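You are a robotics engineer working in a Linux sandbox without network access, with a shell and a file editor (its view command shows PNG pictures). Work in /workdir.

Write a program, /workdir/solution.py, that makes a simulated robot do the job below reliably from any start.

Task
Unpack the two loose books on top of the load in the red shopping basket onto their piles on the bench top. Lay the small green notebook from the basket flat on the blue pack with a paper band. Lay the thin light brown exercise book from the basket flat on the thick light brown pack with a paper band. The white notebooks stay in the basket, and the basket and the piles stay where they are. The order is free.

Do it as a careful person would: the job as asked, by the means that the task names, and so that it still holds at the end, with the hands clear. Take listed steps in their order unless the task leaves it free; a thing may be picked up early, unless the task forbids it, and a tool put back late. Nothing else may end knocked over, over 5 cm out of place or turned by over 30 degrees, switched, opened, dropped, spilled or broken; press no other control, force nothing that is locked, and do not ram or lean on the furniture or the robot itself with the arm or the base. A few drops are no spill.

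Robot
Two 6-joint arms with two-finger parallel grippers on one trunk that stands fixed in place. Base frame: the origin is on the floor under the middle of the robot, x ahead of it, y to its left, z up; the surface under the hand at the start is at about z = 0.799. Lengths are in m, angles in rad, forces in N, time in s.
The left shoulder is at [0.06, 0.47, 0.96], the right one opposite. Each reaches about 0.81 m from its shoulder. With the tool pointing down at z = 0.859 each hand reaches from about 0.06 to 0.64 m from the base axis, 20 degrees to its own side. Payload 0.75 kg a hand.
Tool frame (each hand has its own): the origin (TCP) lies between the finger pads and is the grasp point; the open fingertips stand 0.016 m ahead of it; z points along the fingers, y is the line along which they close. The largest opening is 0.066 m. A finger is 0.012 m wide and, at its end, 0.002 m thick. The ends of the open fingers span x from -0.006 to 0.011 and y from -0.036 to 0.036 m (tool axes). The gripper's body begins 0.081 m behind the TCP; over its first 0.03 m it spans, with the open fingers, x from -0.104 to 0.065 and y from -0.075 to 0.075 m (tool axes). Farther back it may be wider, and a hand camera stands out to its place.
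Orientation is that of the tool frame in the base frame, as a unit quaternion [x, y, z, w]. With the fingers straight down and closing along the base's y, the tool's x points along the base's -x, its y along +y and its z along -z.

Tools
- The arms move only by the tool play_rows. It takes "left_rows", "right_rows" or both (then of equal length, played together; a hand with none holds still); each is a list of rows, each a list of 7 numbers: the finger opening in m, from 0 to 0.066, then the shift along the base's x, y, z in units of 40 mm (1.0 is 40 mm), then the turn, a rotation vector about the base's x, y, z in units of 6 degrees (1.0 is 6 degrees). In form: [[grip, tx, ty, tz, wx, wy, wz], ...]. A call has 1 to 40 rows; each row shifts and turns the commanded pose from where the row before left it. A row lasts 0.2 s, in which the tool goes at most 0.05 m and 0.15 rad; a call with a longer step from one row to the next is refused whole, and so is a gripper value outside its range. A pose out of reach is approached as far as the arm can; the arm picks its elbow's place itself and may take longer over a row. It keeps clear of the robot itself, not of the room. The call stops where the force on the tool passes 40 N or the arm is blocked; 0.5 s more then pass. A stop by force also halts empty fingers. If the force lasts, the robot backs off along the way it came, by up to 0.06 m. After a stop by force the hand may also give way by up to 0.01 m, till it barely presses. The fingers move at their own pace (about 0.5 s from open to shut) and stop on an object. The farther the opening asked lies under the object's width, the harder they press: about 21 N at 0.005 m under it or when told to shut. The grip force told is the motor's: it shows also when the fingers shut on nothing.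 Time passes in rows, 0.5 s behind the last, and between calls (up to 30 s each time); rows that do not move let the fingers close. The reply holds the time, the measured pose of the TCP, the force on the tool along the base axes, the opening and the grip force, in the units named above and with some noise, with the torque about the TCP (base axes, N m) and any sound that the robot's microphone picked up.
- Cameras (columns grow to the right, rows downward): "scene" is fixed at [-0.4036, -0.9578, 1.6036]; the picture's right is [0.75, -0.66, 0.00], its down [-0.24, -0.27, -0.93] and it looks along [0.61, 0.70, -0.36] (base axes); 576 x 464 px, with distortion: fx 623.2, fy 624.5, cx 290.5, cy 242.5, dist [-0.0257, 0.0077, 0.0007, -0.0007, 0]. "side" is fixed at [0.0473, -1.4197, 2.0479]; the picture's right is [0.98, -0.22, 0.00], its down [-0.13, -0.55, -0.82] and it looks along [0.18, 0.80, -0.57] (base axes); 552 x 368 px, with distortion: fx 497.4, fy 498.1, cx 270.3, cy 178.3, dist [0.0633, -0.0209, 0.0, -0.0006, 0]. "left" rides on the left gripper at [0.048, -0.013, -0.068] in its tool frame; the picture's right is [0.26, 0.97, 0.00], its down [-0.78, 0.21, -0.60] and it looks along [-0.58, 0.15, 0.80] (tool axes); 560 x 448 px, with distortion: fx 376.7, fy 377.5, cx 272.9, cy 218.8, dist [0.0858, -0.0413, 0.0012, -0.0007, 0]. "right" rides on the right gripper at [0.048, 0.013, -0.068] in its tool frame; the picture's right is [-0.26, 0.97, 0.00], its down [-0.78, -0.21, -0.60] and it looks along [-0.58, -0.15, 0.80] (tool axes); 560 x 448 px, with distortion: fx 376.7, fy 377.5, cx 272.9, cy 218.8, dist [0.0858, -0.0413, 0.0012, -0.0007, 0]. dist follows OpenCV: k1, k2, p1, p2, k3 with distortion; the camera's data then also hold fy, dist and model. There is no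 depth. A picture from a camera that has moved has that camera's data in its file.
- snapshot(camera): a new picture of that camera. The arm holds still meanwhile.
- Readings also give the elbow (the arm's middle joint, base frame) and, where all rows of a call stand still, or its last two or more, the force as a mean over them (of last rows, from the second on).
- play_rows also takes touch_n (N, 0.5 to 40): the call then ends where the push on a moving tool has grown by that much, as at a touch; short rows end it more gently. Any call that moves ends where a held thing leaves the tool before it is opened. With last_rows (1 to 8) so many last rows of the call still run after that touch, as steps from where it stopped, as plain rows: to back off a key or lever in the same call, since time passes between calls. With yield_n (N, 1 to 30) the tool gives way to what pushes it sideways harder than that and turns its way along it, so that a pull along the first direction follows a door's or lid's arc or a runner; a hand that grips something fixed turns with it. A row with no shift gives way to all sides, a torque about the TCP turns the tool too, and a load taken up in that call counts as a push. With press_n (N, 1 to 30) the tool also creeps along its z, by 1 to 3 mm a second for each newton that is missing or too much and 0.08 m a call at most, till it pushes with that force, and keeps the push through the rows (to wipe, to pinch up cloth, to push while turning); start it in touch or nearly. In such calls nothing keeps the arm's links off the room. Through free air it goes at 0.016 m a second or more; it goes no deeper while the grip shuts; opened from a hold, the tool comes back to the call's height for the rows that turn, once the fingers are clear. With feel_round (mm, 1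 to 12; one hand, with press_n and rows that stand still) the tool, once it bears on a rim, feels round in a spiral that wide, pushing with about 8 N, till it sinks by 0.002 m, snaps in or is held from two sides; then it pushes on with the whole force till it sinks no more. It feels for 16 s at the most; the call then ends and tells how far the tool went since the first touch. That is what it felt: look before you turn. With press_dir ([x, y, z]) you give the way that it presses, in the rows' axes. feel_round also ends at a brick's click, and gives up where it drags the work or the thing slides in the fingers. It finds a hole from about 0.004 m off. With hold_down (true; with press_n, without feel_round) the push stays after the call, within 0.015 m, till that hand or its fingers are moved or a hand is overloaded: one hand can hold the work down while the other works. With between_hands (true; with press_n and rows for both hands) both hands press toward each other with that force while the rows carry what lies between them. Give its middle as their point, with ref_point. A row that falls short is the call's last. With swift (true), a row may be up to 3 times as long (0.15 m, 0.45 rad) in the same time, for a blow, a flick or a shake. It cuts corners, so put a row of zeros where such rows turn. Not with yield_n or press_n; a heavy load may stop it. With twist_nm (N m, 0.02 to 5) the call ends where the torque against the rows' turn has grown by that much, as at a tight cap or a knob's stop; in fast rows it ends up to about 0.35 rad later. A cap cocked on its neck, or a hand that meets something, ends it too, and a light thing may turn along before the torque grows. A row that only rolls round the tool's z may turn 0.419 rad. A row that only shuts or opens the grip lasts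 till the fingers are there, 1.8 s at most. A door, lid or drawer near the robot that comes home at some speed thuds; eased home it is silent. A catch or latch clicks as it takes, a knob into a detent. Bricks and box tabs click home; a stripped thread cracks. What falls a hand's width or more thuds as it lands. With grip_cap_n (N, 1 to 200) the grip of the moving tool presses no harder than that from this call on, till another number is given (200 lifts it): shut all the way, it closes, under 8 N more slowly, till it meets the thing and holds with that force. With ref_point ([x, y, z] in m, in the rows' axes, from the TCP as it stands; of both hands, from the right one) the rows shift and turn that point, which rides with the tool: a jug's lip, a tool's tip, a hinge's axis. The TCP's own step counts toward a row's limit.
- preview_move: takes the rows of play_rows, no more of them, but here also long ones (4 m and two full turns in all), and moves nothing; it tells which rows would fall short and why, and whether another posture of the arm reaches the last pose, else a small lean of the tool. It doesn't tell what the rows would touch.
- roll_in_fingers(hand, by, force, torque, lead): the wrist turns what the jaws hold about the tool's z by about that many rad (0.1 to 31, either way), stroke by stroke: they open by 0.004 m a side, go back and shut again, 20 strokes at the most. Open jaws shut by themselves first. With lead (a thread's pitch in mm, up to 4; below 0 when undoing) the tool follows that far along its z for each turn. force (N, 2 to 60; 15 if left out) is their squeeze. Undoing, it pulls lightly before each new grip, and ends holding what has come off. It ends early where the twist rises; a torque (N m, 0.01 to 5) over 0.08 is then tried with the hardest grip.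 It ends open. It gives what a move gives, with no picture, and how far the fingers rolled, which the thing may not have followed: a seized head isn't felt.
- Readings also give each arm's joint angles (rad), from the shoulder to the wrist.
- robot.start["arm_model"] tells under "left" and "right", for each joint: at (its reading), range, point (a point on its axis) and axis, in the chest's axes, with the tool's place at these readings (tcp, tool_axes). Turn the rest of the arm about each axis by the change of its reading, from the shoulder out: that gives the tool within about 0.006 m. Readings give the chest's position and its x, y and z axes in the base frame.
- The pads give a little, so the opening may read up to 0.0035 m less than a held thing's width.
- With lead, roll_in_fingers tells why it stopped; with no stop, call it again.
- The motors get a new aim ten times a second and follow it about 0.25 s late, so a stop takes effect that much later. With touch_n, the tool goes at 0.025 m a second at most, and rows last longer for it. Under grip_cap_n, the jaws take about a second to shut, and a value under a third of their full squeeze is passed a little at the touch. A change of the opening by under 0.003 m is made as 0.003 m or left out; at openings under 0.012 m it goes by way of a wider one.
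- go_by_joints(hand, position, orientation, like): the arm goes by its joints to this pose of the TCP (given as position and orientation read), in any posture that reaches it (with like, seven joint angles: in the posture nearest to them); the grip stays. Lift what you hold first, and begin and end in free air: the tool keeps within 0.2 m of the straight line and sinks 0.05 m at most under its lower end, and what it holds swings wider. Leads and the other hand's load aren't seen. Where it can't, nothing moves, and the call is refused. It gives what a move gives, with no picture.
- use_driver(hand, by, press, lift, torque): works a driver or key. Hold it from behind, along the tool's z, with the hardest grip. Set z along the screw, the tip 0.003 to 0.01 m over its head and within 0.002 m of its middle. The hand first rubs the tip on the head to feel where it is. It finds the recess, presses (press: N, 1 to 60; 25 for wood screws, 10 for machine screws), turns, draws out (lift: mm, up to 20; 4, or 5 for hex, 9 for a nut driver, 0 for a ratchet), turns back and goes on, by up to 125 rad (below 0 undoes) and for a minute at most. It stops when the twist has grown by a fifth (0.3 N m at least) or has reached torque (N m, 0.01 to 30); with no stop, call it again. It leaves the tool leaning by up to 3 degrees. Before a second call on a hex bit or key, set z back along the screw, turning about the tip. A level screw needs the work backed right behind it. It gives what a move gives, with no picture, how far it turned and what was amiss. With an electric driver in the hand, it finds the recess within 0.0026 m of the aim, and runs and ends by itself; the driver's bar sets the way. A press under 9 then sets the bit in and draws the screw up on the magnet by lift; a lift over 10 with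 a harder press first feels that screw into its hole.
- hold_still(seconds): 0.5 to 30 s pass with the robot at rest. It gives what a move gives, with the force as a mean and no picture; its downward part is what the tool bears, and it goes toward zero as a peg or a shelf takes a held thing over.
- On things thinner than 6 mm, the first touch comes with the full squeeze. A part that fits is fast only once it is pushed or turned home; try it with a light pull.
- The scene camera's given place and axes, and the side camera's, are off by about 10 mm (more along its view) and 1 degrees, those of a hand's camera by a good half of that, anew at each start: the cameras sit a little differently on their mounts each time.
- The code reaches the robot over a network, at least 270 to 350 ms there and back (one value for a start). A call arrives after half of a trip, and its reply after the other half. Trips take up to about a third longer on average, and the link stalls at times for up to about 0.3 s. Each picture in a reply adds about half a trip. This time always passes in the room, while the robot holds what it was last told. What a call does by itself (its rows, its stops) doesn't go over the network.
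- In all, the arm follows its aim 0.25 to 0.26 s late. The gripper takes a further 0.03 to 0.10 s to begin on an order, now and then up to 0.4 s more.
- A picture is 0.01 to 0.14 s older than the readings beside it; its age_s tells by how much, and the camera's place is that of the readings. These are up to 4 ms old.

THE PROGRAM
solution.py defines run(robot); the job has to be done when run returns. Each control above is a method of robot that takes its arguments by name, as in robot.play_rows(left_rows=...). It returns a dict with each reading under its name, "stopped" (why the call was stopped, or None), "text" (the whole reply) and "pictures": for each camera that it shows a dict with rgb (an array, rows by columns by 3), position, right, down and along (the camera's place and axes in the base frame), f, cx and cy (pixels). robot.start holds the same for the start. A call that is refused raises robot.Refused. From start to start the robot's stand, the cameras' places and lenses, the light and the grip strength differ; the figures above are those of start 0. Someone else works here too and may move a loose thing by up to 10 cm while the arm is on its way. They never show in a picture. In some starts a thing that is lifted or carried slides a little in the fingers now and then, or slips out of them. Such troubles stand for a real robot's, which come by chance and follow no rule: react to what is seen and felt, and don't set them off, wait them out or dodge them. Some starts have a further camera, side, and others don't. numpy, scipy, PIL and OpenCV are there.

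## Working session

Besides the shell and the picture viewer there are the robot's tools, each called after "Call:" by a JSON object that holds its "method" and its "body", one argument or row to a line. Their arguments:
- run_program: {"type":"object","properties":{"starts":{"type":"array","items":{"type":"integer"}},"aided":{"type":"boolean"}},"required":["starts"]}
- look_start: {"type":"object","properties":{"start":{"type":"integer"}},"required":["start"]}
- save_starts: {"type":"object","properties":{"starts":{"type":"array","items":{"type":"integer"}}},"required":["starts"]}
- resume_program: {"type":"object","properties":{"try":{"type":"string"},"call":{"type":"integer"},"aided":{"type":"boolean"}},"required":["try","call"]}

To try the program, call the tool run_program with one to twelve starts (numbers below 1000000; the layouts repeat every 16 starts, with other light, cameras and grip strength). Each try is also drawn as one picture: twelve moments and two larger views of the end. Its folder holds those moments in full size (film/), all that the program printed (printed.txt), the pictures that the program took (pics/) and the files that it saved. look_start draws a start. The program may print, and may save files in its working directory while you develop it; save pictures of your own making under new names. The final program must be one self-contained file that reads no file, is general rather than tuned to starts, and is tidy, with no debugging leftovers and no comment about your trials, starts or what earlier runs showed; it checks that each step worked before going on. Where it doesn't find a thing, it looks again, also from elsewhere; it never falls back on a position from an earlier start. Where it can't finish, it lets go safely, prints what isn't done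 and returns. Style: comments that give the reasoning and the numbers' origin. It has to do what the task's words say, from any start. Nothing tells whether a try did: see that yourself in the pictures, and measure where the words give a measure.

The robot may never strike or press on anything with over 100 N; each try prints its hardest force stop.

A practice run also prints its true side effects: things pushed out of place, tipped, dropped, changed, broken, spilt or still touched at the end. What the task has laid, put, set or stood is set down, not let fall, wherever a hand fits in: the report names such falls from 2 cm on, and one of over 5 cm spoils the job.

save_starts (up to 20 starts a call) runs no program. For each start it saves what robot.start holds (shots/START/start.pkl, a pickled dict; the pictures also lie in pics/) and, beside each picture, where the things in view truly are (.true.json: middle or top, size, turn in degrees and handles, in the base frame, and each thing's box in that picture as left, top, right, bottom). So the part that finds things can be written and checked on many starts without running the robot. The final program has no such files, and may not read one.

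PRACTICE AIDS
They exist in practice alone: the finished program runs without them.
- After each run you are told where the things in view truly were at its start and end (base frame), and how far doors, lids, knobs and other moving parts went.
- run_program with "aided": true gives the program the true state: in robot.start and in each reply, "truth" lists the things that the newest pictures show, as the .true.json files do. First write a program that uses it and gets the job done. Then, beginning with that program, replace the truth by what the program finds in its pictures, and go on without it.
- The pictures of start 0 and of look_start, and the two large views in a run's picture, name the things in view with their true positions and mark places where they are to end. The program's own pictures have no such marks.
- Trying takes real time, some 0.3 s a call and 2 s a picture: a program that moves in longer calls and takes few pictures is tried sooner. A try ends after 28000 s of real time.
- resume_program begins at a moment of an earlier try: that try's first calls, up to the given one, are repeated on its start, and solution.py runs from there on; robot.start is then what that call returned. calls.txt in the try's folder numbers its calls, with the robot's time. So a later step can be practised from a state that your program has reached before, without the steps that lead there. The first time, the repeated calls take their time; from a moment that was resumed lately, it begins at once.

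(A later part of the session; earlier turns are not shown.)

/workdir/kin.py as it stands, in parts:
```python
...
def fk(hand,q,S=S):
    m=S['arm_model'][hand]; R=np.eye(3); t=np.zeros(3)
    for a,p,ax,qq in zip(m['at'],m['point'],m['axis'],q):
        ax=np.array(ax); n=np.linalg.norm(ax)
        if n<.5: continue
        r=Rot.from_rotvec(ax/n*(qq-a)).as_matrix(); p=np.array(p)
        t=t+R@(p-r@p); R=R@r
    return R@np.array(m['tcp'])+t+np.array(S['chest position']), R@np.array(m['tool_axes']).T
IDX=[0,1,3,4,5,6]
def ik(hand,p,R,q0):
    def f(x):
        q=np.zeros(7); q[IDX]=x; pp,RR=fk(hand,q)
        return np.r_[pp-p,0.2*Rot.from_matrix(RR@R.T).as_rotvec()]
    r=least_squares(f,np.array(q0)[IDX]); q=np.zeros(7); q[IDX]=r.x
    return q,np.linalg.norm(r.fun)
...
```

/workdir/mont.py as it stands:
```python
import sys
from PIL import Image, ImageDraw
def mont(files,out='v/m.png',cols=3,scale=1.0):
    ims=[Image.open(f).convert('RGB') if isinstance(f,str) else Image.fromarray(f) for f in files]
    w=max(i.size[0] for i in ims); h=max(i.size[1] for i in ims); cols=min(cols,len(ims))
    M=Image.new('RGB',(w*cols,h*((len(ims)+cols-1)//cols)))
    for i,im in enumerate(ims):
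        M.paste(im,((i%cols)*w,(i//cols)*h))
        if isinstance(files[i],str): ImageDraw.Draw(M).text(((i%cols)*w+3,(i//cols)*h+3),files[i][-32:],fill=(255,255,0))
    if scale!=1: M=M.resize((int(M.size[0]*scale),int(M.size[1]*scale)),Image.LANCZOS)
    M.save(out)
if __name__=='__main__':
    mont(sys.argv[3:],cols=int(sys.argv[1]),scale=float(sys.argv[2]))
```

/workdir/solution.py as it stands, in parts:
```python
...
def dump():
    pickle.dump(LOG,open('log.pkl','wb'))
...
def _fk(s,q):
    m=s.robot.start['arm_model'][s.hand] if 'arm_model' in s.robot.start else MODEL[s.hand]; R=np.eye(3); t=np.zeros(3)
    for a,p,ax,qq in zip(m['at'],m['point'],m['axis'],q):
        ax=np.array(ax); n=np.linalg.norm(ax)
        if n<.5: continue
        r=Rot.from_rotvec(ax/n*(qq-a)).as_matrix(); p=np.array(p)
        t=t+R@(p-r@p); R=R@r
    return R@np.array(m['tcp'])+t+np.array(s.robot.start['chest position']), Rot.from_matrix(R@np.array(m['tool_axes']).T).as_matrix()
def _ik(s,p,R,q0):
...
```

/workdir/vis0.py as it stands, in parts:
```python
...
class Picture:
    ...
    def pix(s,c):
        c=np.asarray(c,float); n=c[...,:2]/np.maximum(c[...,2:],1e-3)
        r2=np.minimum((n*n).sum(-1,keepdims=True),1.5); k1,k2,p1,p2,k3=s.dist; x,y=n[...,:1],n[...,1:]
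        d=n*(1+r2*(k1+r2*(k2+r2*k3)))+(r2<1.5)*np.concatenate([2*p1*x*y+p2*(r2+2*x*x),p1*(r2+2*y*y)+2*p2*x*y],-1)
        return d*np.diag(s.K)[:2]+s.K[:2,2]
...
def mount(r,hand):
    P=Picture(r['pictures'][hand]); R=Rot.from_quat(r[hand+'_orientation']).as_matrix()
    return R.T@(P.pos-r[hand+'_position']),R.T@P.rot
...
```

```bash
cd /workdir; cat runs/005_start8/out.txt | sed 's/  */ /g'
```

```text
poses 10 t 2.7 c [ 376. -470. 1134.] dp [ 0.9 -1.3 -3.1] dR [-0.1 1.1 -0.3] f [ 9. -2. 6.] 
poses 8 t 5.3 c [ 409. -470. 1150.] dp [-0.9 -0.8 2.8] dR [ 0.1 -0.1 -0.2] f [-2. -3. 8.] 
poses 16 t 9.4 c [ 280. -300. 1280.] dp [-0.2 -0.4 -0.4] dR [-0.8 0. -0.8] f [ 2. -8. -8.] 
poses 8 t 11.9 c [ 260. -0. 1260.] dp [ 0.1 0. -3.9] dR [-1. 0.3 -1.2] f [ 0. -19. -9.] 
move t 13.4 c [ 280. 0. 1210.] dp [-2.4 2.6 -0.4] dR [-0.2 0.9 0. ] f [0. 2. 5.] 
move t 14.7 c [ 280. 0. 1210.] dp [-2.2 2.4 -0.5] dR [-0.3 0.7 -0.1] f [0. 2. 4.] 
move t 17.6 c [ 280. 0. 1210.] dp [-2.2 2.4 -0.5] dR [-0.3 0.7 -0.1] f [2. 1. 5.] 
move t 22.5 c [ 280. 0. 1210.] dp [-2.2 2.4 -0.5] dR [-0.3 0.7 -0.1] f [-0. 1. 6.] 
move t 24.0 c [ 300. 0. 1210.] dp [-2. 0.7 -2.3] dR [-0.5 0.7 -0.6] f [-1. 3. 5.] 
move t 25.4 c [ 320. 0. 1210.] dp [-2.6 0.8 -5.1] dR [-0.7 0.8 -0.6] f [ -4. -17. -5.] 
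move t 26.9 c [ 340. 0. 1210.] dp [-1.8 0.8 -5.3] dR [-0.7 0.8 -0.6] f [ -5. -19. -6.] 
move t 28.4 c [ 360. 0. 1210.] dp [-1.3 1.3 -5. ] dR [-0.7 0.7 -0.7] f [ -6. -19. -6.] 
move t 29.9 c [ 380. 0. 1210.] dp [-1.7 1.3 -5.6] dR [-0.8 0.7 -0.6] f [ -7. -20. -6.] 
move t 31.0 c [ 380. 0. 1214.] dp [-1.5 1.7 -5.8] dR [-0.7 0.6 -0.6] f [ -6. -20. -6.] 
move t 32.0 c [ 380. 0. 1218.] dp [-1.5 1.8 -5.6] dR [-0.9 0.6 -0.5] f [ -7. -20. -7.] 
move t 33.0 c [ 380. 0. 1222.] dp [-1. 2.2 -6.4] dR [-0.8 0.6 -0.5] f [ -7. -18. -6.] 
move t 34.0 c [ 380. 0. 1226.] dp [-1. 1.8 -5.7] dR [-0.8 0.6 -0.5] f [ -7. -20. -8.] 
move t 35.1 c [ 380. 0. 1230.] dp [-1.1 1.9 -5.6] dR [-0.7 0.6 -0.6] f [ -6. -21. -7.] 
move t 36.3 c [ 380. 0. 1234.] dp [-0.9 1.9 -5.8] dR [-0.8 0.7 -0.6] f [ -6. -21. -8.] 
move t 37.3 c [ 380. 0. 1230.] dp [-0.9 2. -1.5] dR [-0.4 0.6 -0.5] f [0. 3. 5.] 
move t 38.4 c [ 380. 0. 1226.] dp [-1. 2.2 -2.7] dR [-0.3 0.8 -0.5] f [-0. 3. 5.] 
move t 39.4 c [ 380. 0. 1222.] dp [-0.7 2.4 -3.5] dR [-0.3 0.8 -0.5] f [-0. 4. 6.] 
move t 40.4 c [ 380. 0. 1218.] dp [-0.8 2.9 -5.2] dR [-0.7 0.9 -0.5] f [0. 7. 6.] 
move t 41.5 c [ 380. 0. 1214.] dp [-0.7 2.9 -5. ] dR [-0.7 0.9 -0.5] f [1. 5. 6.] 
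move t 42.5 c [ 380. 0. 1210.] dp [-0.7 3. -5.3] dR [-0.6 0.9 -0.6] f [-0. 7. 6.] 
move t 43.6 c [ 380. 4. 1210.] dp [-0.3 0.9 -5.5] dR [-0.7 0.8 -0.6] f [ -5. -21. -7.] 
move t 44.6 c [ 380. 8. 1210.] dp [ 0.4 0.4 -5.4] dR [-0.7 0.7 -0.6] f [ -5. -21. -6.] 
move t 45.7 c [ 380. 12. 1210.] dp [ 0.8 0.9 -4.8] dR [-0.8 0.6 -0.5] f [ -4. -22. -7.] 
move t 46.8 c [ 380. 16. 1210.] dp [ 1.1 1.1 -5.6] dR [-0.8 0.6 -0.5] f [ -4. -22. -6.] 
move t 47.9 c [ 380. 12. 1210.] dp [ 1.2 5.2 -9.4] dR [-1.1 0.7 -0.5] f [ 3. 10. 6.] 
move t 48.9 c [ 380. 8. 1210.] dp [ 1.4 9.3 -20.3] dR [-2.2 1. -0.5] f [ 5. 20. 4.] 
move t 50.0 c [ 380. 4. 1210.] dp [ 0.8 11.4 -24.4] dR [-2.5 1.3 -0.6] f [ 6. 25. 4.] 
move t 51.1 c [ 380. 0. 1210.] dp [ 0.4 10.9 -23.5] dR [-2.5 1.3 -0.6] f [ 4. 25. 4.] 
move t 52.7 c [ 280. 0. 1210.] dp [ 2.3 11. -20.3] dR [-2.6 0.9 -0.4] f [ 2. 22. 3.] 
move t 54.0 c [ 280. 0. 1260.] dp [ 1.1 8.3 -18.2] dR [-2.3 0.7 -0.5] f [ 1. -5. -6.] 
move t 55.2 c [ 280. 0. 1210.] dp [ 1.3 10.4 -19.2] dR [-2.6 0.7 -0.5] f [ 1. 23. 4.] 
move t 58.2 c [ 280. 0. 1260.] dp [ 1.3 7.8 -15.7] dR [-1.9 0.6 -0.4] f [ 1. -9. -7.] 
move t 61.3 c [ 280. 0. 1210.] dp [ 1.3 10.1 -19.9] dR [-2.6 0.7 -0.5] f [ 2. 23. 4.] 
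move t 64.2 c [ 340. 0. 1210.] dp [-18.9 7.6 -18.8] dR [-2.1 1. -0.5] f [1. 2. 1.] stopped in row 2 (right hand): the force on the tool changed by as much as was asked; the commanded pose now lies on the row's line, as far along as the tool got
{'stopped': None, 'text': 'right hand would fall short: row 2, 3, 4, 5 (row 2: the arm is stretched; short by 0.004 m and 0.0 rad; no clear posture reaches the last pose from here)', 'right hand would fall short': 'row 2, 3, 4, 5 (row 2: the arm is stretched; short by 0.004 m and 0.0 rad; no clear posture reaches the last pose from here)', 'pictures': {}}
move t 66.2 c [ 340. 200. 1210.] dp [ -19.7 -117.2 -16.2] dR [-2.1 0.5 -0.4] f [ -0. -12. 0.] 
t: 66.2
left_position: [0.3002, 0.4705, 1.1572]
left_orientation: [0.0, 1.0, 0.001, -0.004]
left_contact_force: [-1.6, -0.4, -2.0]
left_torque: [0.04, -0.35, 0.04]
left_opening: 0.066
left_finger_force: 0.0
left_joint angles: [-0.002, -0.337, 0.0, 1.588, -0.002, 1.901, -0.003]
left_elbow: [0.0171, 0 ['stopped', 'text', 't', 'right_position', 'right_orientation', 'right_contact_force', 'right_torque', 'right_opening', 'right_finger_force', 'right_joint angles', 'right_elbow', 'right hand out of reach, approached as far as the arm can', "right joints allow a turn about the tool's z of", 'chest position', 'chest axes', 'pictures']
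.1
right_joint angles: [1.463, 0.939, 0.0, 0.271, 1.616, -1.478, -0.403]
right_elbow: [0.09, -0.194, 1.089]
right hand out of reach, approached as far as the arm can: row 3 (row 3: the arm is stretched; short by 0.009 m and 0.0 rad)
right joints allow a turn about the tool's z of: [3.491, -2.618]
chest position: [0.0, -0.0002, 0.9599]
chest axes: [[1.0, 0.0, 0.0], [0.0, 1.0, 0.0], [0.0, 0.0, 1.0]]
move t 68.0 c [ 320. -17. 1194.] dp [ -1. 7.4 -13. ] dR [-1.4 0.6 -0.2] f [ 1. 20. 2.] 
move t 69.0 c [ 320. -17. 1194.] dp [ -1.1 6.7 -13.6] dR [-1.5 0.7 -0.2] f [ 1. 21. 1.] 
joints t 70.4 c [ 300. -100. 1250.] dp [ 2.2 10.6 -15.3] dR [-1.7 0.8 -0.1] f [ 4. 16. 4.] 
move t 71.5 c [ 300. -100. 1250.] dp [ 2.2 9.6 -15.7] dR [-1.8 0.8 -0.1] f [ 4. 17. 4.] 
joints t 73.4 c [ 300. -300. 1250.] dp [ 1.4 4.4 -3.7] dR [-0.1 0.5 -0.1] f [-1. 9. 5.] 
move t 74.4 c [ 300. -300. 1250.] dp [ 1.4 4.3 -4.2] dR [-0.3 0.4 -0.1] f [-2. 10. 6.] 
joints t 78.2 c [ 360. -420. 1220.] dp [-0.4 1. -0.4] dR [-0.3 0.1 -0.2] f [1. 3. 6.] 
move t 79.2 c [ 360. -420. 1220.] dp [-0.6 0.8 -0.9] dR [-0.2 0.2 0. ] f [2. 4. 6.] 
[-0.52 -0.588 0. 2.234 1.587 1.306 -0.077]
```

```bash
cd /workdir; cat > hub.py <<'E'
from vis0 import *
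import pickle
from mont import mont
O,_=pickle.load(open('v/errs.pkl','rb'))
L=pickle.load(open('runs/004_start0/log.pkl','rb')); D={(t,c):r for t,c,r in L}
ims=[]
for h,tag,t in (('right','pre2',[50.8,14.7,-72.8]),('left','pre3',[44.4,-15.9,-62.4])):
    x=[o for o in O if o[:3]==(0,h,tag)][0]; p,R=x[5]; x=x[3]; t=np.array(t)/1000; _,C=mount(L[0][2],h)
    P=Picture(D[(tag,h)]['pictures'][h]); Rt=Rot.from_rotvec(np.radians(x[3:])).as_matrix()@R
    pr=lambda X:P.pix(((np.array(X)-p-x[:3]/1000)@Rt-t)@C)
    im=cv2.resize(np.clip(255*(P.rgb/160.)**0.55,0,255).astype(np.uint8),None,fx=3,fy=3,interpolation=cv2.INTER_CUBIC)
    def dr(X,c):
        for u in pr(X): cv2.circle(im,tuple(np.int32(u*3+1)),2,c,-1)
    a=np.linspace(0,6.28,24)
    for y in (.012,-.048):
        dr(np.c_[a*0+.352,y+.011*np.cos(a),1.161+.011*np.sin(a)],(255,255,0)); dr([[.352,y,1.161],[.36,y,1.161],[.37,y,1.161]],(0,255,255))
    ys=np.linspace(-.1,.06,33)
    dr(np.c_[ys*0+.345,ys,ys*0+1.152],(0,255,0)); dr(np.c_[ys*0+.337,ys,ys*0+1.1847],(255,0,255))
    ims.append(im[:960,330:990] if h=='right' else im[:960,690:1350])
mont(ims,cols=2)
E
python3 hub.py
```

```text
(no output)
```

View /workdir/v/m.png

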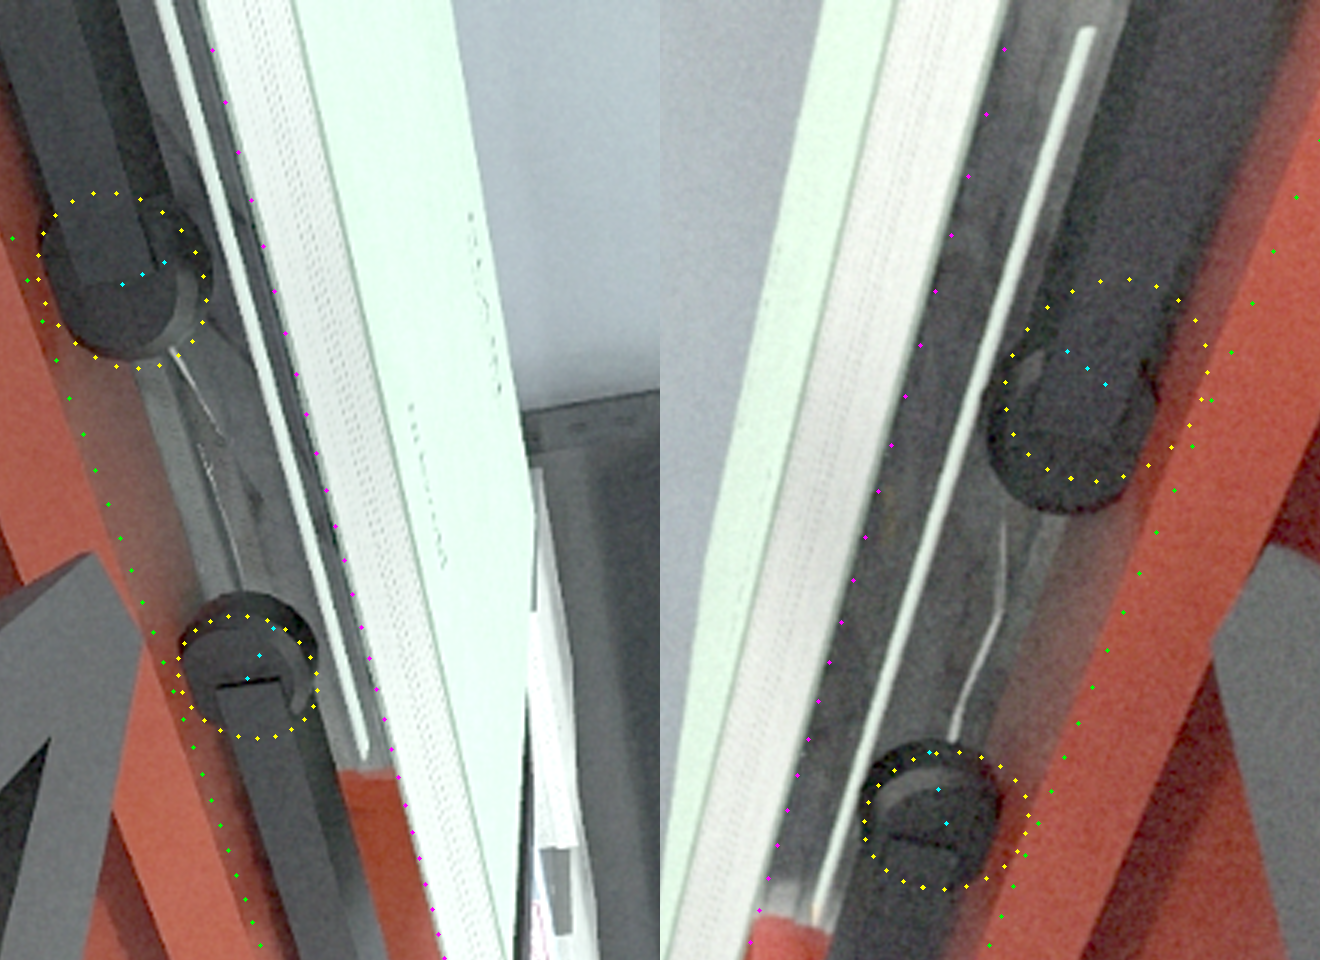

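```bash
cd /workdir; cat > errfit.py <<'E'
from kin import *
import pickle
np.set_printoptions(precision=1,suppress=True,linewidth=170)
O,_=pickle.load(open('v/errs.pkl','rb'))
NEG=[1.1,0,0,1.5,1.57,-1.1,0]; POS=[-.4,.5,0,1.9,1.25,1.8,-.9]; DOWN=[0,-.34,0,1.58,0,1.9,0]
P0=np.diag(1/np.array([10,10,10,3,3,3.])**2)
def jac(h,q):
    p,R=fk(h,q); J=[]
    for i in IDX:
        d=q.copy(); d[i]+=np.radians(.01); p2,R2=fk(h,d); J.append(np.r_[(p2-p)*1000,np.degrees(Rot.from_matrix(R2@R.T).as_rotvec())]*100)
    return np.array(J).T
G={}
for s,h,tag,x,H,(p,R),chi in O:
    if chi>9.5: continue
    q,_=ik(h,p,R,DOWN if tag=='pack' else POS if (tag[:3],h)==('hov','right') else NEG)
    Hm=H-P0; w,V=np.linalg.eigh(Hm); k=w>1e-4; A=(V[:,k]*np.sqrt(w[k])).T; b=np.linalg.lstsq(A.T,H@x,rcond=None)[0]
    G.setdefault((s,h),[]).append((A,b,jac(h,q),R,q))
def nll(th,show=False):
    sj1,sj2,st,sr,sb,wp,wr,gp,gr,ell=np.exp(th); tot=0
    for k,V in G.items():
        n=len(V); K=np.zeros((6*n,6*n))
        for i,a in enumerate(V):
            for j,b in enumerate(V):
                M=a[2]@np.diag([sj1]*3+[sj2]*3)**2@b[2].T; RR=a[3]@b[3].T
                M[:3,:3]+=st**2*RR+sb**2*np.eye(3); M[3:,3:]+=sr**2*RR
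                M+=np.diag([gp]*3+[gr]*3)**2*np.exp(-np.linalg.norm(a[4]-b[4])/ell)+(i==j)*np.diag([wp]*3+[wr]*3)**2
                K[6*i:6*i+6,6*j:6*j+6]=M
        from scipy.linalg import block_diag
        A=block_diag(*[v[0] for v in V]); b=np.concatenate([v[1] for v in V]); S=A@K@A.T+.5*np.eye(len(b))
        tot+=.5*b@np.linalg.solve(S,b)+.5*np.linalg.slogdet(S)[1]
    return tot
from scipy.optimize import minimize
r=minimize(nll,np.log([.3,1,3,1,2,1,.3,2,.5,1]),method='L-BFGS-B',bounds=[(-4,3)]*10); print('sj1,sj2,st,sr,sb,wp,wr,gp,gr,ell',np.exp(r.x).round(2).tolist(),r.fun)
r=minimize(lambda t:nll(np.r_[-9,-9,-9,t[0],-9,t[1:]]),np.log([1,1,.3,2,.5,1]),method='L-BFGS-B',bounds=[(-4,3)]*6); print('sr,wp,wr,gp,gr,ell',np.exp(r.x).round(2).tolist(),r.fun)
E
python3 errfit.py
```

```text
sj1,sj2,st,sr,sb,wp,wr,gp,gr,ell [0.26, 1.52, 0.7, 0.41, 2.25, 0.02, 0.02, 3.26, 0.4, 13.49] 452.63473654019026
sr,wp,wr,gp,gr,ell [1.5, 0.02, 0.02, 5.05, 0.93, 6.7] 555.7035630818782
```

```bash
cd /workdir; mkdir -p src; cat > src/a_head.py <<'E'
"""Unpack the two loose books from the shopping basket onto their packs."""
from collections import namedtuple
from itertools import combinations

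import cv2
import numpy as np
from scipy.linalg import block_diag
from scipy.optimize import least_squares
from scipy.spatial.transform import Rotation

DEG = np.pi / 180
UP = np.array([0.0, 0.0, 1.0])

# From the robot's data sheet.
WIDE = 0.066            # largest opening
TIP_AHEAD = 0.016       # fingertips ahead of the TCP
BENCH = 0.8             # rough height of the bench; only bounds the search
MOVING = [0, 1, 3, 4, 5, 6]     # the third of the seven listed joints is a dummy

# The wedge-shaped finger, as its outline shows in the hand cameras.
TIP_ASIDE = 0.0037      # middle of the tip along the tool's x
TIP_HALF = 0.005        # half width of the tip
TIP_THICK = 0.0013
BACK_SLOPE = 0.43       # growth of the thickness per length
FACE_SLOPE = 0.076      # the inner face recedes by this much per length
FLANK_SLOPES = (0.21, 0.30)     # growth of the width towards the tool's +x and -x
TIP = np.array([TIP_ASIDE, 0.0, TIP_AHEAD])


# ---------------------------------------------------------------- geometry

def unit(v):
    return v / np.linalg.norm(v, axis=-1, keepdims=True)


def turn(vector):
    return Rotation.from_rotvec(vector).as_matrix()


def turn_between(start, end):
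    """Rotation vector, in base axes, that takes one orientation to another."""
    return Rotation.from_matrix(end @ start.T).as_rotvec()


def heading(yaw):
    return np.array([np.cos(yaw), np.sin(yaw), 0.0])


def wrap(angle, period=2 * np.pi):
    return (angle + period / 2) % period - period / 2


class Cover:
    """The top face of a book or pack: middle (3), tilt (2), yaw, length, width."""

    def __init__(self, numbers):
        self.middle = np.array(numbers[:3])
        self.tilt = float(np.hypot(*numbers[3:5]))
        self.yaw, self.length, self.width = numbers[5:]
        self.axes = turn([*numbers[3:5], 0]) @ turn(self.yaw * UP)

    def point(self, along, across=0.0, above=0.0):
        return self.middle + self.axes @ [along, across, above]

    def corners(self):
        """Anticlockwise from above, so that edges 0 to 3 are near, right, far and left."""
        return np.array([self.point(a * self.length / 2, b * self.width / 2)
                         for a, b in ((-1, 1), (-1, -1), (1, -1), (1, 1))])


E
cat > src/b_vision.py <<'E'
# ---------------------------------------------------------------- pictures

def greenness(tone):
    return tone[..., 1] - 0.35 * np.maximum(tone[..., 2] - 0.1, 0)


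def brownness(tone):
    # The red basket is warm too, but lacks green.
    return 0.25 * tone[..., 2] + 2 * np.minimum(tone[..., 1], 0)


def blueness(tone):
    return -0.45 * tone[..., 2]


# The sizes are those of ordinary stationery (A5, and a square school book). They are only
# first guesses, which the pictures correct. spread is how much the tone (see Picture) of one
# cover varies through print, grain and shade.
Thing = namedtuple("Thing", "name hue spread length width doubt thick banded")
NOTEBOOK = Thing("green notebook", greenness, (0.3, 0.05, 0.12), 0.21, 0.15, 0.03, 0.010, False)
EXERCISE = Thing("exercise book", brownness, (0.3, 0.07, 0.22), 0.185, 0.18, 0.07, 0.005, False)
BLUE_PACK = Thing("blue pack", blueness, (0.3, 0.07, 0.12), 0.21, 0.15, 0.03, 0.04, True)
BROWN_PACK = Thing("brown pack", brownness, (0.3, 0.07, 0.22), 0.21, 0.15, 0.03, 0.04, True)


def sample(image, pixels):
    """Interpolated values of an image at pixel positions (..., n, 2)."""
    pixels = np.asarray(pixels, np.float32)
    values = cv2.remap(image, pixels.reshape(-1, pixels.shape[-2], 2), None,
                       cv2.INTER_LINEAR, borderMode=cv2.BORDER_REPLICATE)
    return values.reshape(pixels.shape[:-1] + image.shape[2:])


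def square(size):
    return np.ones((size, size), np.uint8)


class Picture:
    """One picture with its lens, and with the camera's place as it is read."""

    DARK = np.log(70)   # covers are lighter than this, fingers and handles darker

    def __init__(self, data):
        self.rgb = np.asarray(data["rgb"], np.float32)
        self.size = np.array(self.rgb.shape[1::-1])
        self.lens = np.array([[data["f"], 0, data["cx"]],
                              [0, data.get("fy", data["f"]), data["cy"]], [0, 0, 1.0]])
        self.distortion = np.array(data.get("dist", np.zeros(5)), float)
        self.place = np.array(data["position"], float)
        self.axes = Rotation.from_matrix(
            np.column_stack([data["right"], data["down"], data["along"]])).as_matrix()
        # Tone is lightness, green against magenta and warm against cool, in logarithms:
        # exposure and colour cast then only shift it. The 12 calms the grain in the dark.
        r, g, b = np.moveaxis(np.log(cv2.GaussianBlur(self.rgb, (0, 0), 0.8) + 12), 2, 0)
        self.tone = np.dstack([(r + g + b) / 3, g - (r + b) / 2, r - b])
        self.clear = np.zeros(r.shape, np.uint8)
        self.clear[6:-6, 6:-6] = 1

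    def pixels(self, points):
        """Pixels of points given in the camera's frame."""
        flat = points[..., :2] / np.maximum(points[..., 2:], 1e-3)
        # The lens polynomial holds only within the picture; the tangential terms are under
        # half a pixel.
        r2 = np.minimum((flat ** 2).sum(-1, keepdims=True), 1.2)
        k1, k2 = self.distortion[:2]
        return flat * (1 + k1 * r2 + k2 * r2 ** 2) * np.diag(self.lens)[:2] + self.lens[:2, 2]

    def rays(self, pixels):
        flat = cv2.undistortPoints(np.asarray(pixels, float).reshape(-1, 1, 2),
                                   self.lens, self.distortion)[:, 0]
        return np.column_stack([flat, np.ones(len(flat))])

    def area(self, points):
        """Mask of the convex hull of points given in the camera's frame."""
        mask = np.zeros_like(self.clear)
        hull = cv2.convexHull(np.int32(np.clip(self.pixels(points), -1e4, 1e4)))
        return cv2.fillConvexPoly(mask, hull, 1)

    def hide(self, points):
        self.clear &= 1 - cv2.dilate(self.area(points), square(13))

    def patches(self, thing):
        """Outlines and areas of the patches that have the thing's colour.

        The colour cast is unknown, so a whole ladder of thresholds is tried. A paper band
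        parts a pack's top, so for packs the patches come in pairs.
        """
        tone = cv2.GaussianBlur(self.tone, (0, 0), 1.0)
        hue = np.where((tone[..., 0] > self.DARK) & (self.clear > 0), thing.hue(tone), -1)
        for threshold in np.arange(0.02, 0.26, 0.02):
            mask = cv2.morphologyEx(np.uint8(hue > threshold), cv2.MORPH_OPEN, square(5))
            outlines, _ = cv2.findContours(mask, cv2.RETR_LIST, cv2.CHAIN_APPROX_SIMPLE)
            # Outer outlines come out with a negative area, holes with a positive one.
            outlines = [o[:, 0] for o in outlines if cv2.contourArea(o, True) < -150]
            outlines = sorted(outlines, key=cv2.contourArea)[-6:]
            for group in combinations(outlines, 2 if thing.banded else 1):
                yield group

    def likeness(self, thing, corners):
        """How well each pixel matches the tone of the cover expected at these corners."""
        near = cv2.dilate(self.area(corners), square(15)) & self.clear
        tones = self.tone[(near > 0) & (self.tone[..., 0] > self.DARK)]
        if len(tones) < 200:
            return np.zeros(self.clear.shape, np.float32)
        hue = thing.hue(tones)
        typical = np.median(tones[hue > np.percentile(hue, 95) - 0.05], axis=0)
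        distance = (((self.tone - typical) / thing.spread) ** 2).sum(-1)
        return np.float32(1 / (1 + (distance / 2) ** 2))

    def edge_pixels(self, start, end):
        """Pixels, 4 apart, along the part of an edge that falls in the picture."""
        points = start + np.linspace(0.02, 0.98, 400)[:, None] * (end - start)
        pixels = self.pixels(points)
        pixels = pixels[(points[:, 2] > 0.02) & ((pixels > 0) & (pixels < self.size)).all(1)]
        if len(pixels) < 2:
            return pixels
        run = np.append(0, np.cumsum(np.linalg.norm(np.diff(pixels, axis=0), axis=1)))
        return pixels[np.searchsorted(run, np.arange(0, run[-1], 4))]

    def find_edge(self, pixels, reach, likeness):
        """The straight edge, up to reach from the expected pixels, where the cover ends.

        Returns the rays to its two ends and the number of points that bear it out.
        """
        along = unit(pixels[-1] - pixels[0])
        outward = np.array([-along[1], along[0]])
        offsets = np.arange(-reach, reach + 1)
        grid = pixels[:, None] + offsets[:, None] * outward
        drop = sample(np.float32(self.clear), grid) * np.mean(
            [sample(likeness, grid - k * outward) - sample(likeness, grid + k * outward)
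             for k in (1, 2.5, 4)], axis=0)
        # Vote over offset and slant (9 degrees at the most).
        count = len(pixels)
        most = int(min(reach, 0.32 * count))
        slants = np.arange(-most, most + 1)[:, None, None] * np.linspace(-1, 1, count)
        lines = np.clip(np.rint(np.arange(len(offsets))[:, None] + slants), 0, 2 * reach)
        lines = lines.astype(int).reshape(-1, count)
        line = lines[drop[np.arange(count), lines].sum(1).argmax()]
        found = grid[np.arange(count), line][drop[np.arange(count), line] > 0.3]
        if len(found) < 6:
            return None, 0
        # Move each point to where the colours on its two sides are mixed half and half.
        across = np.arange(-4, 4.1, 0.5)[:, None] * outward
        for _ in range(2):
            profile = np.mean([sample(self.rgb, found[:, None] + across + k * along)
                               for k in range(-2, 3)], axis=0)
            profile -= profile[:, -3:].mean(1, keepdims=True)
            step = profile[:, :3].mean(1, keepdims=True)
            share = (profile * step).sum(-1) / ((step ** 2).sum(-1) + 1e-6)
            found = found + 0.5 * (np.clip(share[:, 3:-3], 0, 1) - 0.5).sum(1)[:, None] * outward
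        focal = self.lens[0, 0]
        flat = self.rays(found)[:, :2] * focal
        way, through = cv2.fitLine(np.float32(flat), cv2.DIST_HUBER, 0.5, 0.01, 0.001).reshape(2, 2)
        run = ((flat - through) @ way)[np.abs((flat - through) @ [-way[1], way[0]]) < 1.2]
        if len(run) < 6:
            return None, 0
        ends = (through + np.outer([run.min(), run.max()], way)) / focal
        return np.column_stack([ends, [1, 1]]), len(run)


def candidates(picture, place, axes, thing, length, width):
    """Level rectangles of the thing's colour and shape, the best first, as cover numbers.

    A patch is cast onto a level plane 1 m under the camera; the size that the cover should
    have then tells its distance.
    """
    found = []
    for outlines in picture.patches(thing):
        rays = [picture.rays(outline) @ axes.T for outline in outlines]
        if max(ray[:, 2].max() for ray in rays) > -0.05:
            continue
        flats = [np.float32(ray[:, :2] / -ray[:, 2:]) for ray in rays]
        middle, sides, angle = cv2.minAreaRect(np.vstack(flats))
        areas = [cv2.contourArea(flat) for flat in flats]
        # The band hides about a seventh of a pack, and lies well inside its ends.
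        fill = sum(areas) / (sides[0] * sides[1]) / (0.86 if thing.banded else 1)
        depth = np.sqrt(length * width / (sides[0] * sides[1]))
        middle = place + depth * np.array([*middle, -1])
        if fill < 0.65 or min(areas) < 0.15 * sum(areas) or not 0.1 < middle[0] < 0.85:
            continue
        if abs(middle[1]) > 0.7 or not BENCH - 0.1 < middle[2] < BENCH + 0.5:
            continue
        for yaw, ratio in ((angle, sides[0] / sides[1]), (angle + 90, sides[1] / sides[0])):
            misshape = abs(np.log(ratio * width / length))
            if misshape < 0.3:
                found.append((abs(1 - fill) + 0.5 * misshape,
                              np.array([*middle, 0, 0, wrap(yaw * DEG, np.pi), length, width])))
    distinct = []
    for _, numbers in sorted(found, key=lambda item: item[0]):
        if all(np.linalg.norm(numbers[:3] - other[:3]) > 0.02 for other in distinct):
            distinct.append(numbers)
    return distinct[:3]


def finger_points(opening, side, back):
    """The four corners of a finger's section, that far behind its tip, in the tool frame."""
    return np.array([[TIP_ASIDE + x, side * (opening / 2 + y), TIP_AHEAD - back]
                     for x in (TIP_HALF + FLANK_SLOPES[0] * back, -TIP_HALF - FLANK_SLOPES[1] * back)
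                     for y in (TIP_THICK + BACK_SLOPE * back, FACE_SLOPE * back)])


def seat_of_camera(pictures, seat, axes):
    """Where a hand camera sits in the tool frame, from the outline of the open fingers.

    The given seat is off by several millimetres, more than the room under a book. The
    fingers are the one dark shape that all of the hand's pictures share.
    """
    picture = pictures[0]
    points, normals = [], []
    for side in (-1, 1):
        tip, root = ((finger_points(WIDE, side, back) - seat) @ axes for back in (0, 0.018))
        inside = picture.pixels(np.vstack([tip, root])).mean(0)
        for start, end in ((root[0], tip[0]), (tip[1], tip[3]), (tip[3], root[3])):
            points.append(start + np.linspace(0.08, 0.92, 10)[:, None] * (end - start))
            pixels = picture.pixels(points[-1])
            normal = unit((pixels[-1] - pixels[0])[::-1] * [1, -1])
            normals += 10 * [normal * np.sign(normal @ (pixels.mean(0) - inside))]
    points, normals = np.vstack(points), np.array(normals)
    light = np.mean([each.tone[..., 0] for each in pictures], axis=0)
    shift = np.zeros(3)
    # A coarse grid and a fine one; the error is largest along the view.
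    for span, count, blur in ((0.013, 27, 2.5), (0.0015, 13, 0.8)):
        steps = np.linspace(-span, span, count)
        shifts = shift + np.stack(np.meshgrid(steps, steps, 2 * steps), -1).reshape(-1, 3)
        pixels = picture.pixels(points - shifts[:, None])
        soft = cv2.GaussianBlur(light, (0, 0), blur)
        rise = sample(soft, pixels + blur * normals) - sample(soft, pixels - blur * normals)
        shift = shifts[np.tanh(rise / 0.25).mean(1).argmax()]
    return seat + axes @ shift


# ---------------------------------------------------------------- estimate

class Estimate:
    """One Gaussian over all unknowns: the covers, and the errors of the arms' readings."""

    def __init__(self):
        self.mean = np.zeros(0)
        self.covariance = np.zeros((0, 0))
        self.slots = {}

    def __contains__(self, name):
        return name in self.slots

    def __getitem__(self, name):
        return self.mean[self.slots[name]]

    def add(self, name, mean, covariance):
        self.slots[name] = len(self.mean) + np.arange(len(mean))
        self.mean = np.append(self.mean, mean)
        self.covariance = block_diag(self.covariance, covariance)

    def loosen(self, name, spread, mean=None):
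        slot = self.slots[name]
        self.covariance[slot, slot] += np.square(spread)
        if mean is not None:
            self.mean[slot] = mean

    def copy(self):
        other = Estimate()
        other.take(self)
        return other

    def take(self, other):
        self.mean, self.covariance = other.mean.copy(), other.covariance.copy()
        self.slots = dict(other.slots)

    def slope(self, names, function):
        """Value and Jacobian of a function of the named unknowns."""
        value = function(*(self[name] for name in names))
        jacobian = np.zeros((len(value), len(self.mean)))
        for index in np.concatenate([self.slots[name] for name in names]):
            self.mean[index] += 1e-6
            jacobian[:, index] = (function(*(self[name] for name in names)) - value) / 1e-6
            self.mean[index] -= 1e-6
        return value, jacobian

    def updated(self, names, residuals):
        """The estimate given that the residuals are unit noise, and their chi-square.

        This is an iterated Kalman update.
        """
        new = self.copy()
        for _ in range(4):
            value, jacobian = new.slope(names, residuals)
            surprise = jacobian @ (new.mean - self.mean) - value
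            weight = np.linalg.inv(jacobian @ self.covariance @ jacobian.T + np.eye(len(value)))
            gain = self.covariance @ jacobian.T @ weight
            new.mean = self.mean + gain @ surprise
        kept = np.eye(len(self.mean)) - gain @ jacobian
        new.covariance = kept @ self.covariance @ kept.T + gain @ gain.T
        return new, surprise @ weight @ surprise


E
cat > src/c_hand.py <<'E'
# ---------------------------------------------------------------- arms

class Trouble(Exception):
    """A step did not work."""


# Rough joint angles that pick one of an arm's postures. With the forearm rolled a quarter
# turn the wrist swings the level tool sideways: outwards from an arm that reaches in to the
# middle (AHEAD), or inwards from an arm that stands out to its side (INWARD).
AHEAD = np.array([1.1, 0.0, 0, 1.5, 1.57, -1.1, 0.0])
INWARD = np.array([-0.4, 0.2, 0, 1.9, 1.3, 1.7, -0.6])


class Hand:
    """One arm with its gripper and camera. Its poses are those of the fingertips' middle,
    corrected by the estimated errors of the readings."""

    def __init__(self, robot, name, estimate):
        self.robot, self.name, self.estimate = robot, name, estimate
        self.inward = 1 if name == "right" else -1      # sign of y towards the middle
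        self.model = robot.start["arm_model"][name]
        self.chest = np.array(robot.start["chest position"])
        self.grip = WIDE
        # The errors are mostly offsets of the joints, largest in the wrist. What is left is
        # a shift (base axes) and a turn (tool axes).
        spread = [0.3 * DEG] * 3 + [1.7 * DEG] * 3 + [0.003] * 3 + [0.6 * DEG] * 3
        estimate.add(name, np.zeros(12), np.diag(np.square(spread)))
        self.joints = np.array(robot.start[name + "_joint angles"])
        self.read(robot.start)
        first = Picture(robot.start["pictures"][name])
        self.given_seat = self.read_axes.T @ (first.place - self.read_place)
        self.camera_axes = self.read_axes.T @ first.axes
        self.seat = self.given_seat
        self.finger_pictures = [first]

    def read(self, reply):
        joints = np.array(reply[self.name + "_joint angles"])
        # Play and sag change as the arm moves: about 1.3 mm and 0.2 degrees over one radian.
        wander = np.sqrt(np.linalg.norm(joints - self.joints))
        self.estimate.loosen(self.name, wander * np.repeat([0, 0, 0.0013, 0.2 * DEG], 3))
        self.joints = joints
        self.read_place = np.array(reply[self.name + "_position"])
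        self.read_axes = Rotation.from_quat(reply[self.name + "_orientation"]).as_matrix()
        self.opening = reply[self.name + "_opening"]
        self.jacobian = self.forward(joints)[2]
        if reply.get("stopped"):
            raise Trouble("the %s arm was stopped: %s" % (self.name, reply["stopped"]))

    # Kinematics

    def forward(self, joints):
        """Place and axes of the TCP at these joint angles, and the Jacobian."""
        axes, shift, hinges = np.eye(3), self.chest, []
        for i in MOVING:
            point, axis = np.array(self.model["point"][i]), unit(np.array(self.model["axis"][i]))
            hinges.append((shift + axes @ point, axes @ axis))
            swing = turn(axis * (joints[i] - self.model["at"][i]))
            shift, axes = shift + axes @ (point - swing @ point), axes @ swing
        place = shift + axes @ self.model["tcp"]
        jacobian = np.array([[*np.cross(axis, place - point), *axis] for point, axis in hinges]).T
        tool = Rotation.from_matrix(np.transpose(self.model["tool_axes"])).as_matrix()
        return place, axes @ tool, jacobian

    def inverse(self, tip, axes, like):
        """Joint readings that truly give this pose, or None if it is not well within reach."""
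        errors = self.estimate[self.name]
        place, axes = tip - axes @ TIP - errors[6:9], axes @ turn(-errors[9:])
        joints = np.array(like, float)
        for _ in range(60):
            here, facing, jacobian = self.forward(joints)
            miss = np.append(place - here, turn_between(facing, axes))
            if np.abs(miss).max() < 2e-4:
                break
            step = np.linalg.solve(jacobian.T @ jacobian + 1e-4 * np.eye(6), jacobian.T @ miss)
            joints[MOVING] += step / max(1, np.abs(step).max() / 0.3)
        else:
            return None
        joints[MOVING] -= errors[:6]
        low, high = np.transpose(self.model["range"])
        # An elbow straighter than 0.3 rad counts as stretched, and sags badly.
        room = np.minimum(joints - low, high - joints)[MOVING].min()
        return joints if room > 0.04 and joints[3] > 0.3 else None

    def tcp(self, errors):
        """True place and axes of the TCP, given the errors of the readings."""
        twist = self.jacobian @ errors[:6]
        return (self.read_place + twist[:3] + errors[6:9],
                turn(twist[3:]) @ self.read_axes @ turn(errors[9:]))

    @property
    def axes(self):
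        return self.tcp(self.estimate[self.name])[1]

    @property
    def tip(self):
        place, axes = self.tcp(self.estimate[self.name])
        return place + axes @ TIP

    def level(self, yaw, pitch=0.0, roll=0.0):
        """Tool axes pointing along yaw and down by pitch. Without roll one finger lies over
        the other, and the camera is on the upper side of the grip."""
        ahead = np.cos(pitch) * heading(yaw) - np.sin(pitch) * UP
        aside = self.inward * heading(yaw + np.pi / 2)
        return turn(self.inward * roll * ahead) @ np.column_stack(
            [aside, np.cross(ahead, aside), ahead])

    # Motion

    def play(self, steps):
        """Plays (opening, shift, turn) steps in the rows' units of 40 mm and 6 degrees."""
        rows = [[float(x) for x in (grip, *shift / 0.04, *spin / (6 * DEG))]
                for grip, shift, spin in steps]
        for first in range(0, len(rows), 40):
            reply = self.robot.play_rows(**{self.name + "_rows": rows[first:first + 40]})
            self.read(reply)
            if "approached as far as the arm can" in reply["text"]:
                raise Trouble("the %s arm fell short" % self.name)

    def shift(self, shift, spin=(0, 0, 0), pace=0.02):
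        """A straight move from the commanded pose, by pace metres a row."""
        shift, spin = np.asarray(shift, float), np.asarray(spin, float)
        count = int(max(np.linalg.norm(shift) / pace, np.linalg.norm(spin) / 0.1)) + 1
        self.play(count * [(self.grip, shift / count, spin / count)])

    def set_grip(self, opening):
        self.grip = opening
        self.play(2 * [(opening, np.zeros(3), np.zeros(3))])

    def move(self, tip, axes=None, pace=0.02):
        """A straight move. It starts from the readings, so it also takes out the sag."""
        spin = np.zeros(3) if axes is None else turn_between(self.axes, axes)
        lever = self.axes @ TIP
        self.shift(tip - self.tip + lever - turn(spin) @ lever, spin, pace)

    def settle(self, tip, axes=None, within=0.002, tries=5, pace=0.02):
        """Repeats a move till the joints' friction no longer holds the tool off its goal."""
        for _ in range(tries):
            self.move(tip, axes, pace)
            if (np.abs(tip - self.tip) < within).all():
                return True
        return False

    def swing(self, joints):
        """Goes to joint angles along a straight line in joint space."""
        place, axes, _ = self.forward(joints)
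        try:
            self.read(self.robot.go_by_joints(
                hand=self.name, position=place.tolist(), like=np.asarray(joints).tolist(),
                orientation=Rotation.from_matrix(axes).as_quat().tolist()))
        except self.robot.Refused:
            # Long swings are refused for bulging too far; their halves bulge less.
            if np.abs(joints - self.joints).max() < 0.2:
                raise Trouble("the %s arm finds no way" % self.name)
            self.swing((joints + self.joints) / 2)
            self.swing(joints)

    def go(self, tip, axes, like=None):
        joints = self.inverse(tip, axes, self.joints if like is None else like)
        if joints is None:
            raise Trouble("a pose is out of the %s arm's reach" % self.name)
        self.swing(joints)

    # Seeing

    def viewpoint(self, target, axes, distance):
        """The tip's place from which the target shows between and above the open fingers."""
        sight = axes @ self.camera_axes @ unit(np.array([-0.03 * self.inward, -0.1, 1]))
        return target - distance * sight + axes @ (TIP - self.seat)

    def snapshot(self):
        picture = Picture(self.robot.snapshot(camera=self.name)["pictures"][self.name])
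        # The picture carries the newest reading of the pose.
        self.read_axes = picture.axes @ self.camera_axes.T
        self.read_place = picture.place - self.read_axes @ self.given_seat
        if self.grip == WIDE and len(self.finger_pictures) < 4:
            self.finger_pictures.append(picture)
            self.seat = seat_of_camera(self.finger_pictures, self.given_seat, self.camera_axes)
        for side in (-1, 1):
            points = np.vstack([finger_points(self.opening, side, back) for back in (0, 0.07)])
            picture.hide((points - self.seat) @ self.camera_axes)
        return picture

    def camera(self, errors):
        place, axes = self.tcp(errors)
        return place + axes @ self.seat, axes @ self.camera_axes

    def seen(self, errors, numbers):
        """A cover's corners in the camera's frame."""
        place, axes = self.camera(errors)
        return (Cover(numbers).corners() - place) @ axes

    def fit(self, estimate, thing, picture, edges=(0, 1, 2, 3)):
        """Refines the estimate by the cover's edges in this picture.

        Returns None if the cover is not where the estimate has it.
        """
        names = (self.name, thing.name)

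        def misses(lines):
            """Distances in pixels from the ends of the lines to the cover's edges."""
            def function(errors, numbers):
                corners = self.seen(errors, numbers)
                planes = np.cross(corners, np.roll(corners, -1, axis=0))
                planes *= picture.lens[0, 0] / np.linalg.norm(planes[:, :2], axis=1)[:, None]
                return np.concatenate([ends @ planes[k] for k, ends in lines.items()])
            return function

        best = estimate
        for last in (False, False, True):
            corners = self.seen(best[self.name], best[thing.name])
            likeness = picture.likeness(thing, corners)
            lines, lost = {}, 0
            for k in edges:
                pixels = picture.edge_pixels(corners[k], corners[(k + 1) % 4])
                if len(pixels) < 8:
                    continue
                _, slope = best.slope(names, misses({k: picture.rays(pixels[[0, -1]])}))
                doubt = np.sqrt(np.diag(slope @ best.covariance @ slope.T).max())
                ends, support = picture.find_edge(pixels, int(min(8 + 3 * doubt, 35)), likeness)
                due = sample(picture.clear, pixels).sum()
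                if ends is not None and support > 0.3 * due:
                    lines[k] = ends
                elif due >= 15:
                    lost += 1
            if len(lines) < 2 or (last and lost):
                return None
            best, misfit = estimate.updated(names, misses(lines))
        self.last_fit = (lines, misfit)
        return best if misfit < 40 else None

    def track(self, thing, edges=(0, 1, 2, 3)):
        """Takes a picture; tells whether the thing is still in place, and refines that place."""
        fitted = self.fit(self.estimate, thing, self.snapshot(), edges)
        if fitted:
            self.estimate.take(fitted)
        return fitted is not None

    def spot(self, thing, picture):
        """Searches a picture for the thing. Returns whether it was measured, and the likeliest
        place for another look if it was not."""
        known = thing.name in self.estimate
        size = self.estimate[thing.name][6:] if known else np.array([thing.length, thing.width])
        guesses = candidates(picture, *self.camera(self.estimate[self.name]), thing, *size)
        for numbers in guesses:
            if thing.length < 1.1 * thing.width:
                numbers[5] = wrap(numbers[5], np.pi / 2)
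            trial = self.estimate.copy()
            if not known:
                # Sizes vary mostly by a common factor.
                trial.add(thing.name, numbers, block_diag(
                    np.zeros((6, 6)),
                    thing.doubt ** 2 * (np.outer(size, size) + 0.2 * np.diag(size ** 2))))
            trial.loosen(thing.name, [0.05, 0.05, 0.05, 0.2 * DEG, 0.2 * DEG, 0.2, 0, 0], numbers)
            fitted = self.fit(trial, thing, picture)
            if fitted:
                self.estimate.take(fitted)
                return True, None
        return False, guesses[0][:3] if guesses else None


E
cat > src/z_dev.py <<'E'


# ================= development wrapper (not part of the final program)
import pickle as _pk, sys as _sys, traceback as _tb
_run = run
class _Logged:
    def __init__(s, robot):
        s._r = robot; s.start = robot.start; s.Refused = robot.Refused; s.log = [('start', {}, robot.start)]
    def __getattr__(s, name):
        def call(**kw):
            try: r = getattr(s._r, name)(**kw)
            except s.Refused as e:
                s.log.append((name, kw, {'refused': str(e)})); print('   #%d refused %s' % (len(s.log) - 1, e)); raise
            s.log.append((name, kw, r))
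            for k in r:
                if k not in _KNOWN and not k.startswith(('left_', 'right_')) and 'joints allow' not in k: print('   #%d %s: %s' % (len(s.log) - 1, k, r[k]))
            if r.get('stopped'): print('   #%d STOP %s' % (len(s.log) - 1, r['stopped']))
            return r
        return call
_KNOWN = {'stopped', 'text', 't', 'chest position', 'chest axes', 'truth', 'pictures'}
_NAMES = {'green notebook': 'small plain notebook', 'exercise book': 'exercise book', 'blue pack': 'small notebook pack of six', 'brown pack': 'exercise book pack of six'}
def truth(robot, thing):
    for _, _, r in reversed(robot.log[-1:]):
        T = r.get('truth') or []
        if isinstance(T, dict): T = T['things']
        for t in T:
            if t['name'] == _NAMES[thing.name]: return 'TRUE %s top %.0f yaw %s tilt %s size %s' % ((np.array(t['centre']) * 1000).round(), t['foot_top_z'][1] * 1000, t['yaw'] + 90, t['tilt'], t['size'][1])
    return ''
_fit = Hand.fit
FITS = []
def _fit2(s, estimate, thing, picture, *a, **k):
    s.last_fit = ({}, -1)
    r = _fit(s, estimate, thing, picture, *a, **k); e = r or estimate; x = e[thing.name]
    print('   #%d fit %s %s %s e%s chi %.0f' % (len(s.robot.log) - 1, s.name[0], thing.name[:5], 'ok' if r else 'FAIL', ''.join(map(str, s.last_fit[0])), s.last_fit[1]),
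          (x[:3] * 1000).round(), (x[3:6] / DEG).round(1), (x[6:] * 1000).round(1), truth(s.robot, thing))
    FITS.append((len(s.robot.log) - 1, picture, s.seen(e[s.name], x), s.last_fit[0], bool(r)))
    return r
Hand.fit = _fit2
def run(robot):
    np.set_printoptions(precision=3, suppress=True, linewidth=200)
    L = _Logged(robot); so = _sys.stdout; _sys.stdout = open('out.txt', 'w')
    try: _run(L)
    except Exception: _tb.print_exc(file=_sys.stdout); print('CRASH', file=so)
    finally:
        _sys.stdout.close(); _sys.stdout = so
        for _, _, r in L.log:
            for p in r.get('pictures', {}).values(): p['rgb'] = cv2.imencode('.png', np.asarray(p['rgb'], np.uint8))[1]
        _pk.dump(L.log, open('log.pkl', 'wb'))
E
cat > src/d_job.py <<'E'
def state(h,tag=''): print(tag,h.name,(h.tip*1000).round(1),'z axis',h.axes[:,2].round(3),'roll',round(h.axes[2,0]/DEG,1),'open',h.opening,'q',h.joints.round(2))
def run(robot):
    est=Estimate(); R=Hand(robot,'right',est); L=Hand(robot,'left',est)
    aim=np.array([.5,0,1.18])
    for h,book,depth,gap in ((R,NOTEBOOK,.027,.005),(L,EXERCISE,.021,.0035)):
        s=h.inward
        h.go(np.array([.33,-s*.42,1.25]),h.level(s*50*DEG,20*DEG),INWARD); state(h)
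        h.go(np.array([.30,-s*.25,1.29]),h.level(s*10*DEG,10*DEG),AHEAD); state(h)
        ax=h.level(s*42*DEG,32*DEG); h.go(h.viewpoint(aim,ax,.33),ax,AHEAD)
        print(h.spot(book,h.snapshot()),h.seat*1000)
        c=Cover(est[book.name]); aim=c.middle
        ax=h.level(c.yaw+s*33*DEG,25*DEG); h.go(h.viewpoint(c.point(-.03),ax,.23),ax,AHEAD)
        h.track(book); c=Cover(est[book.name])
        yaw=c.yaw+s*5*DEG
        h.go(c.point(-c.length/2-.05,-s*.03,.04),h.level(yaw+s*8*DEG)); h.track(book); c=Cover(est[book.name]); print(h.seat*1000)
        h.settle(c.point(-c.length/2-.03,-s*.004,.012),h.level(yaw),within=.004); state(h,'pre'); h.track(book); c=Cover(est[book.name])
        h.grip=book.thick+.018
        up=-book.thick-gap+h.grip/2
        for d in (-.02,-.008,.008,depth):
            t=c.point(-c.length/2+d,0,up); h.settle(t,h.level(yaw),within=np.array([.002,.004,.0015]),pace=.008,tries=3); print('err',(h.tip-t)*1000)
        h.snapshot(); print(truth(robot,book))
        h.set_grip(0); state(h,'shut'); h.snapshot(); print(truth(robot,book))
        h.shift([0,0,.02],pace=.006); state(h,'up'); h.snapshot(); print(truth(robot,book))
        h.shift([0,0,.04],pace=.01); state(h,'up'); h.snapshot(); print(truth(robot,book)); robot.snapshot(camera='scene')
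        h.go(np.array([.28,-s*.25,1.26]),h.level(s*10*DEG),AHEAD); state(h); h.snapshot(); print(truth(robot,book))
        h.go(np.array([.36,-s*.50,1.24]),h.level(s*60*DEG),INWARD); state(h); h.snapshot(); print(truth(robot,book)); robot.snapshot(camera='scene')
        print('errors',est[h.name][:6]/DEG,est[h.name][6:9]*1000,est[h.name][9:]/DEG)
    robot.hold_still(seconds=5); R.snapshot(); print(truth(robot,NOTEBOOK))
E
cat > build.sh <<'E'
#!/bin/bash
cd /workdir; cat src/a_head.py src/b_vision.py src/c_hand.py src/d_job.py > solution.py
[ "$1" = final ] || cat src/z_dev.py >> solution.py
python3 -m py_compile solution.py
E
chmod +x build.sh; bash build.sh
```

```text
(no output)
```

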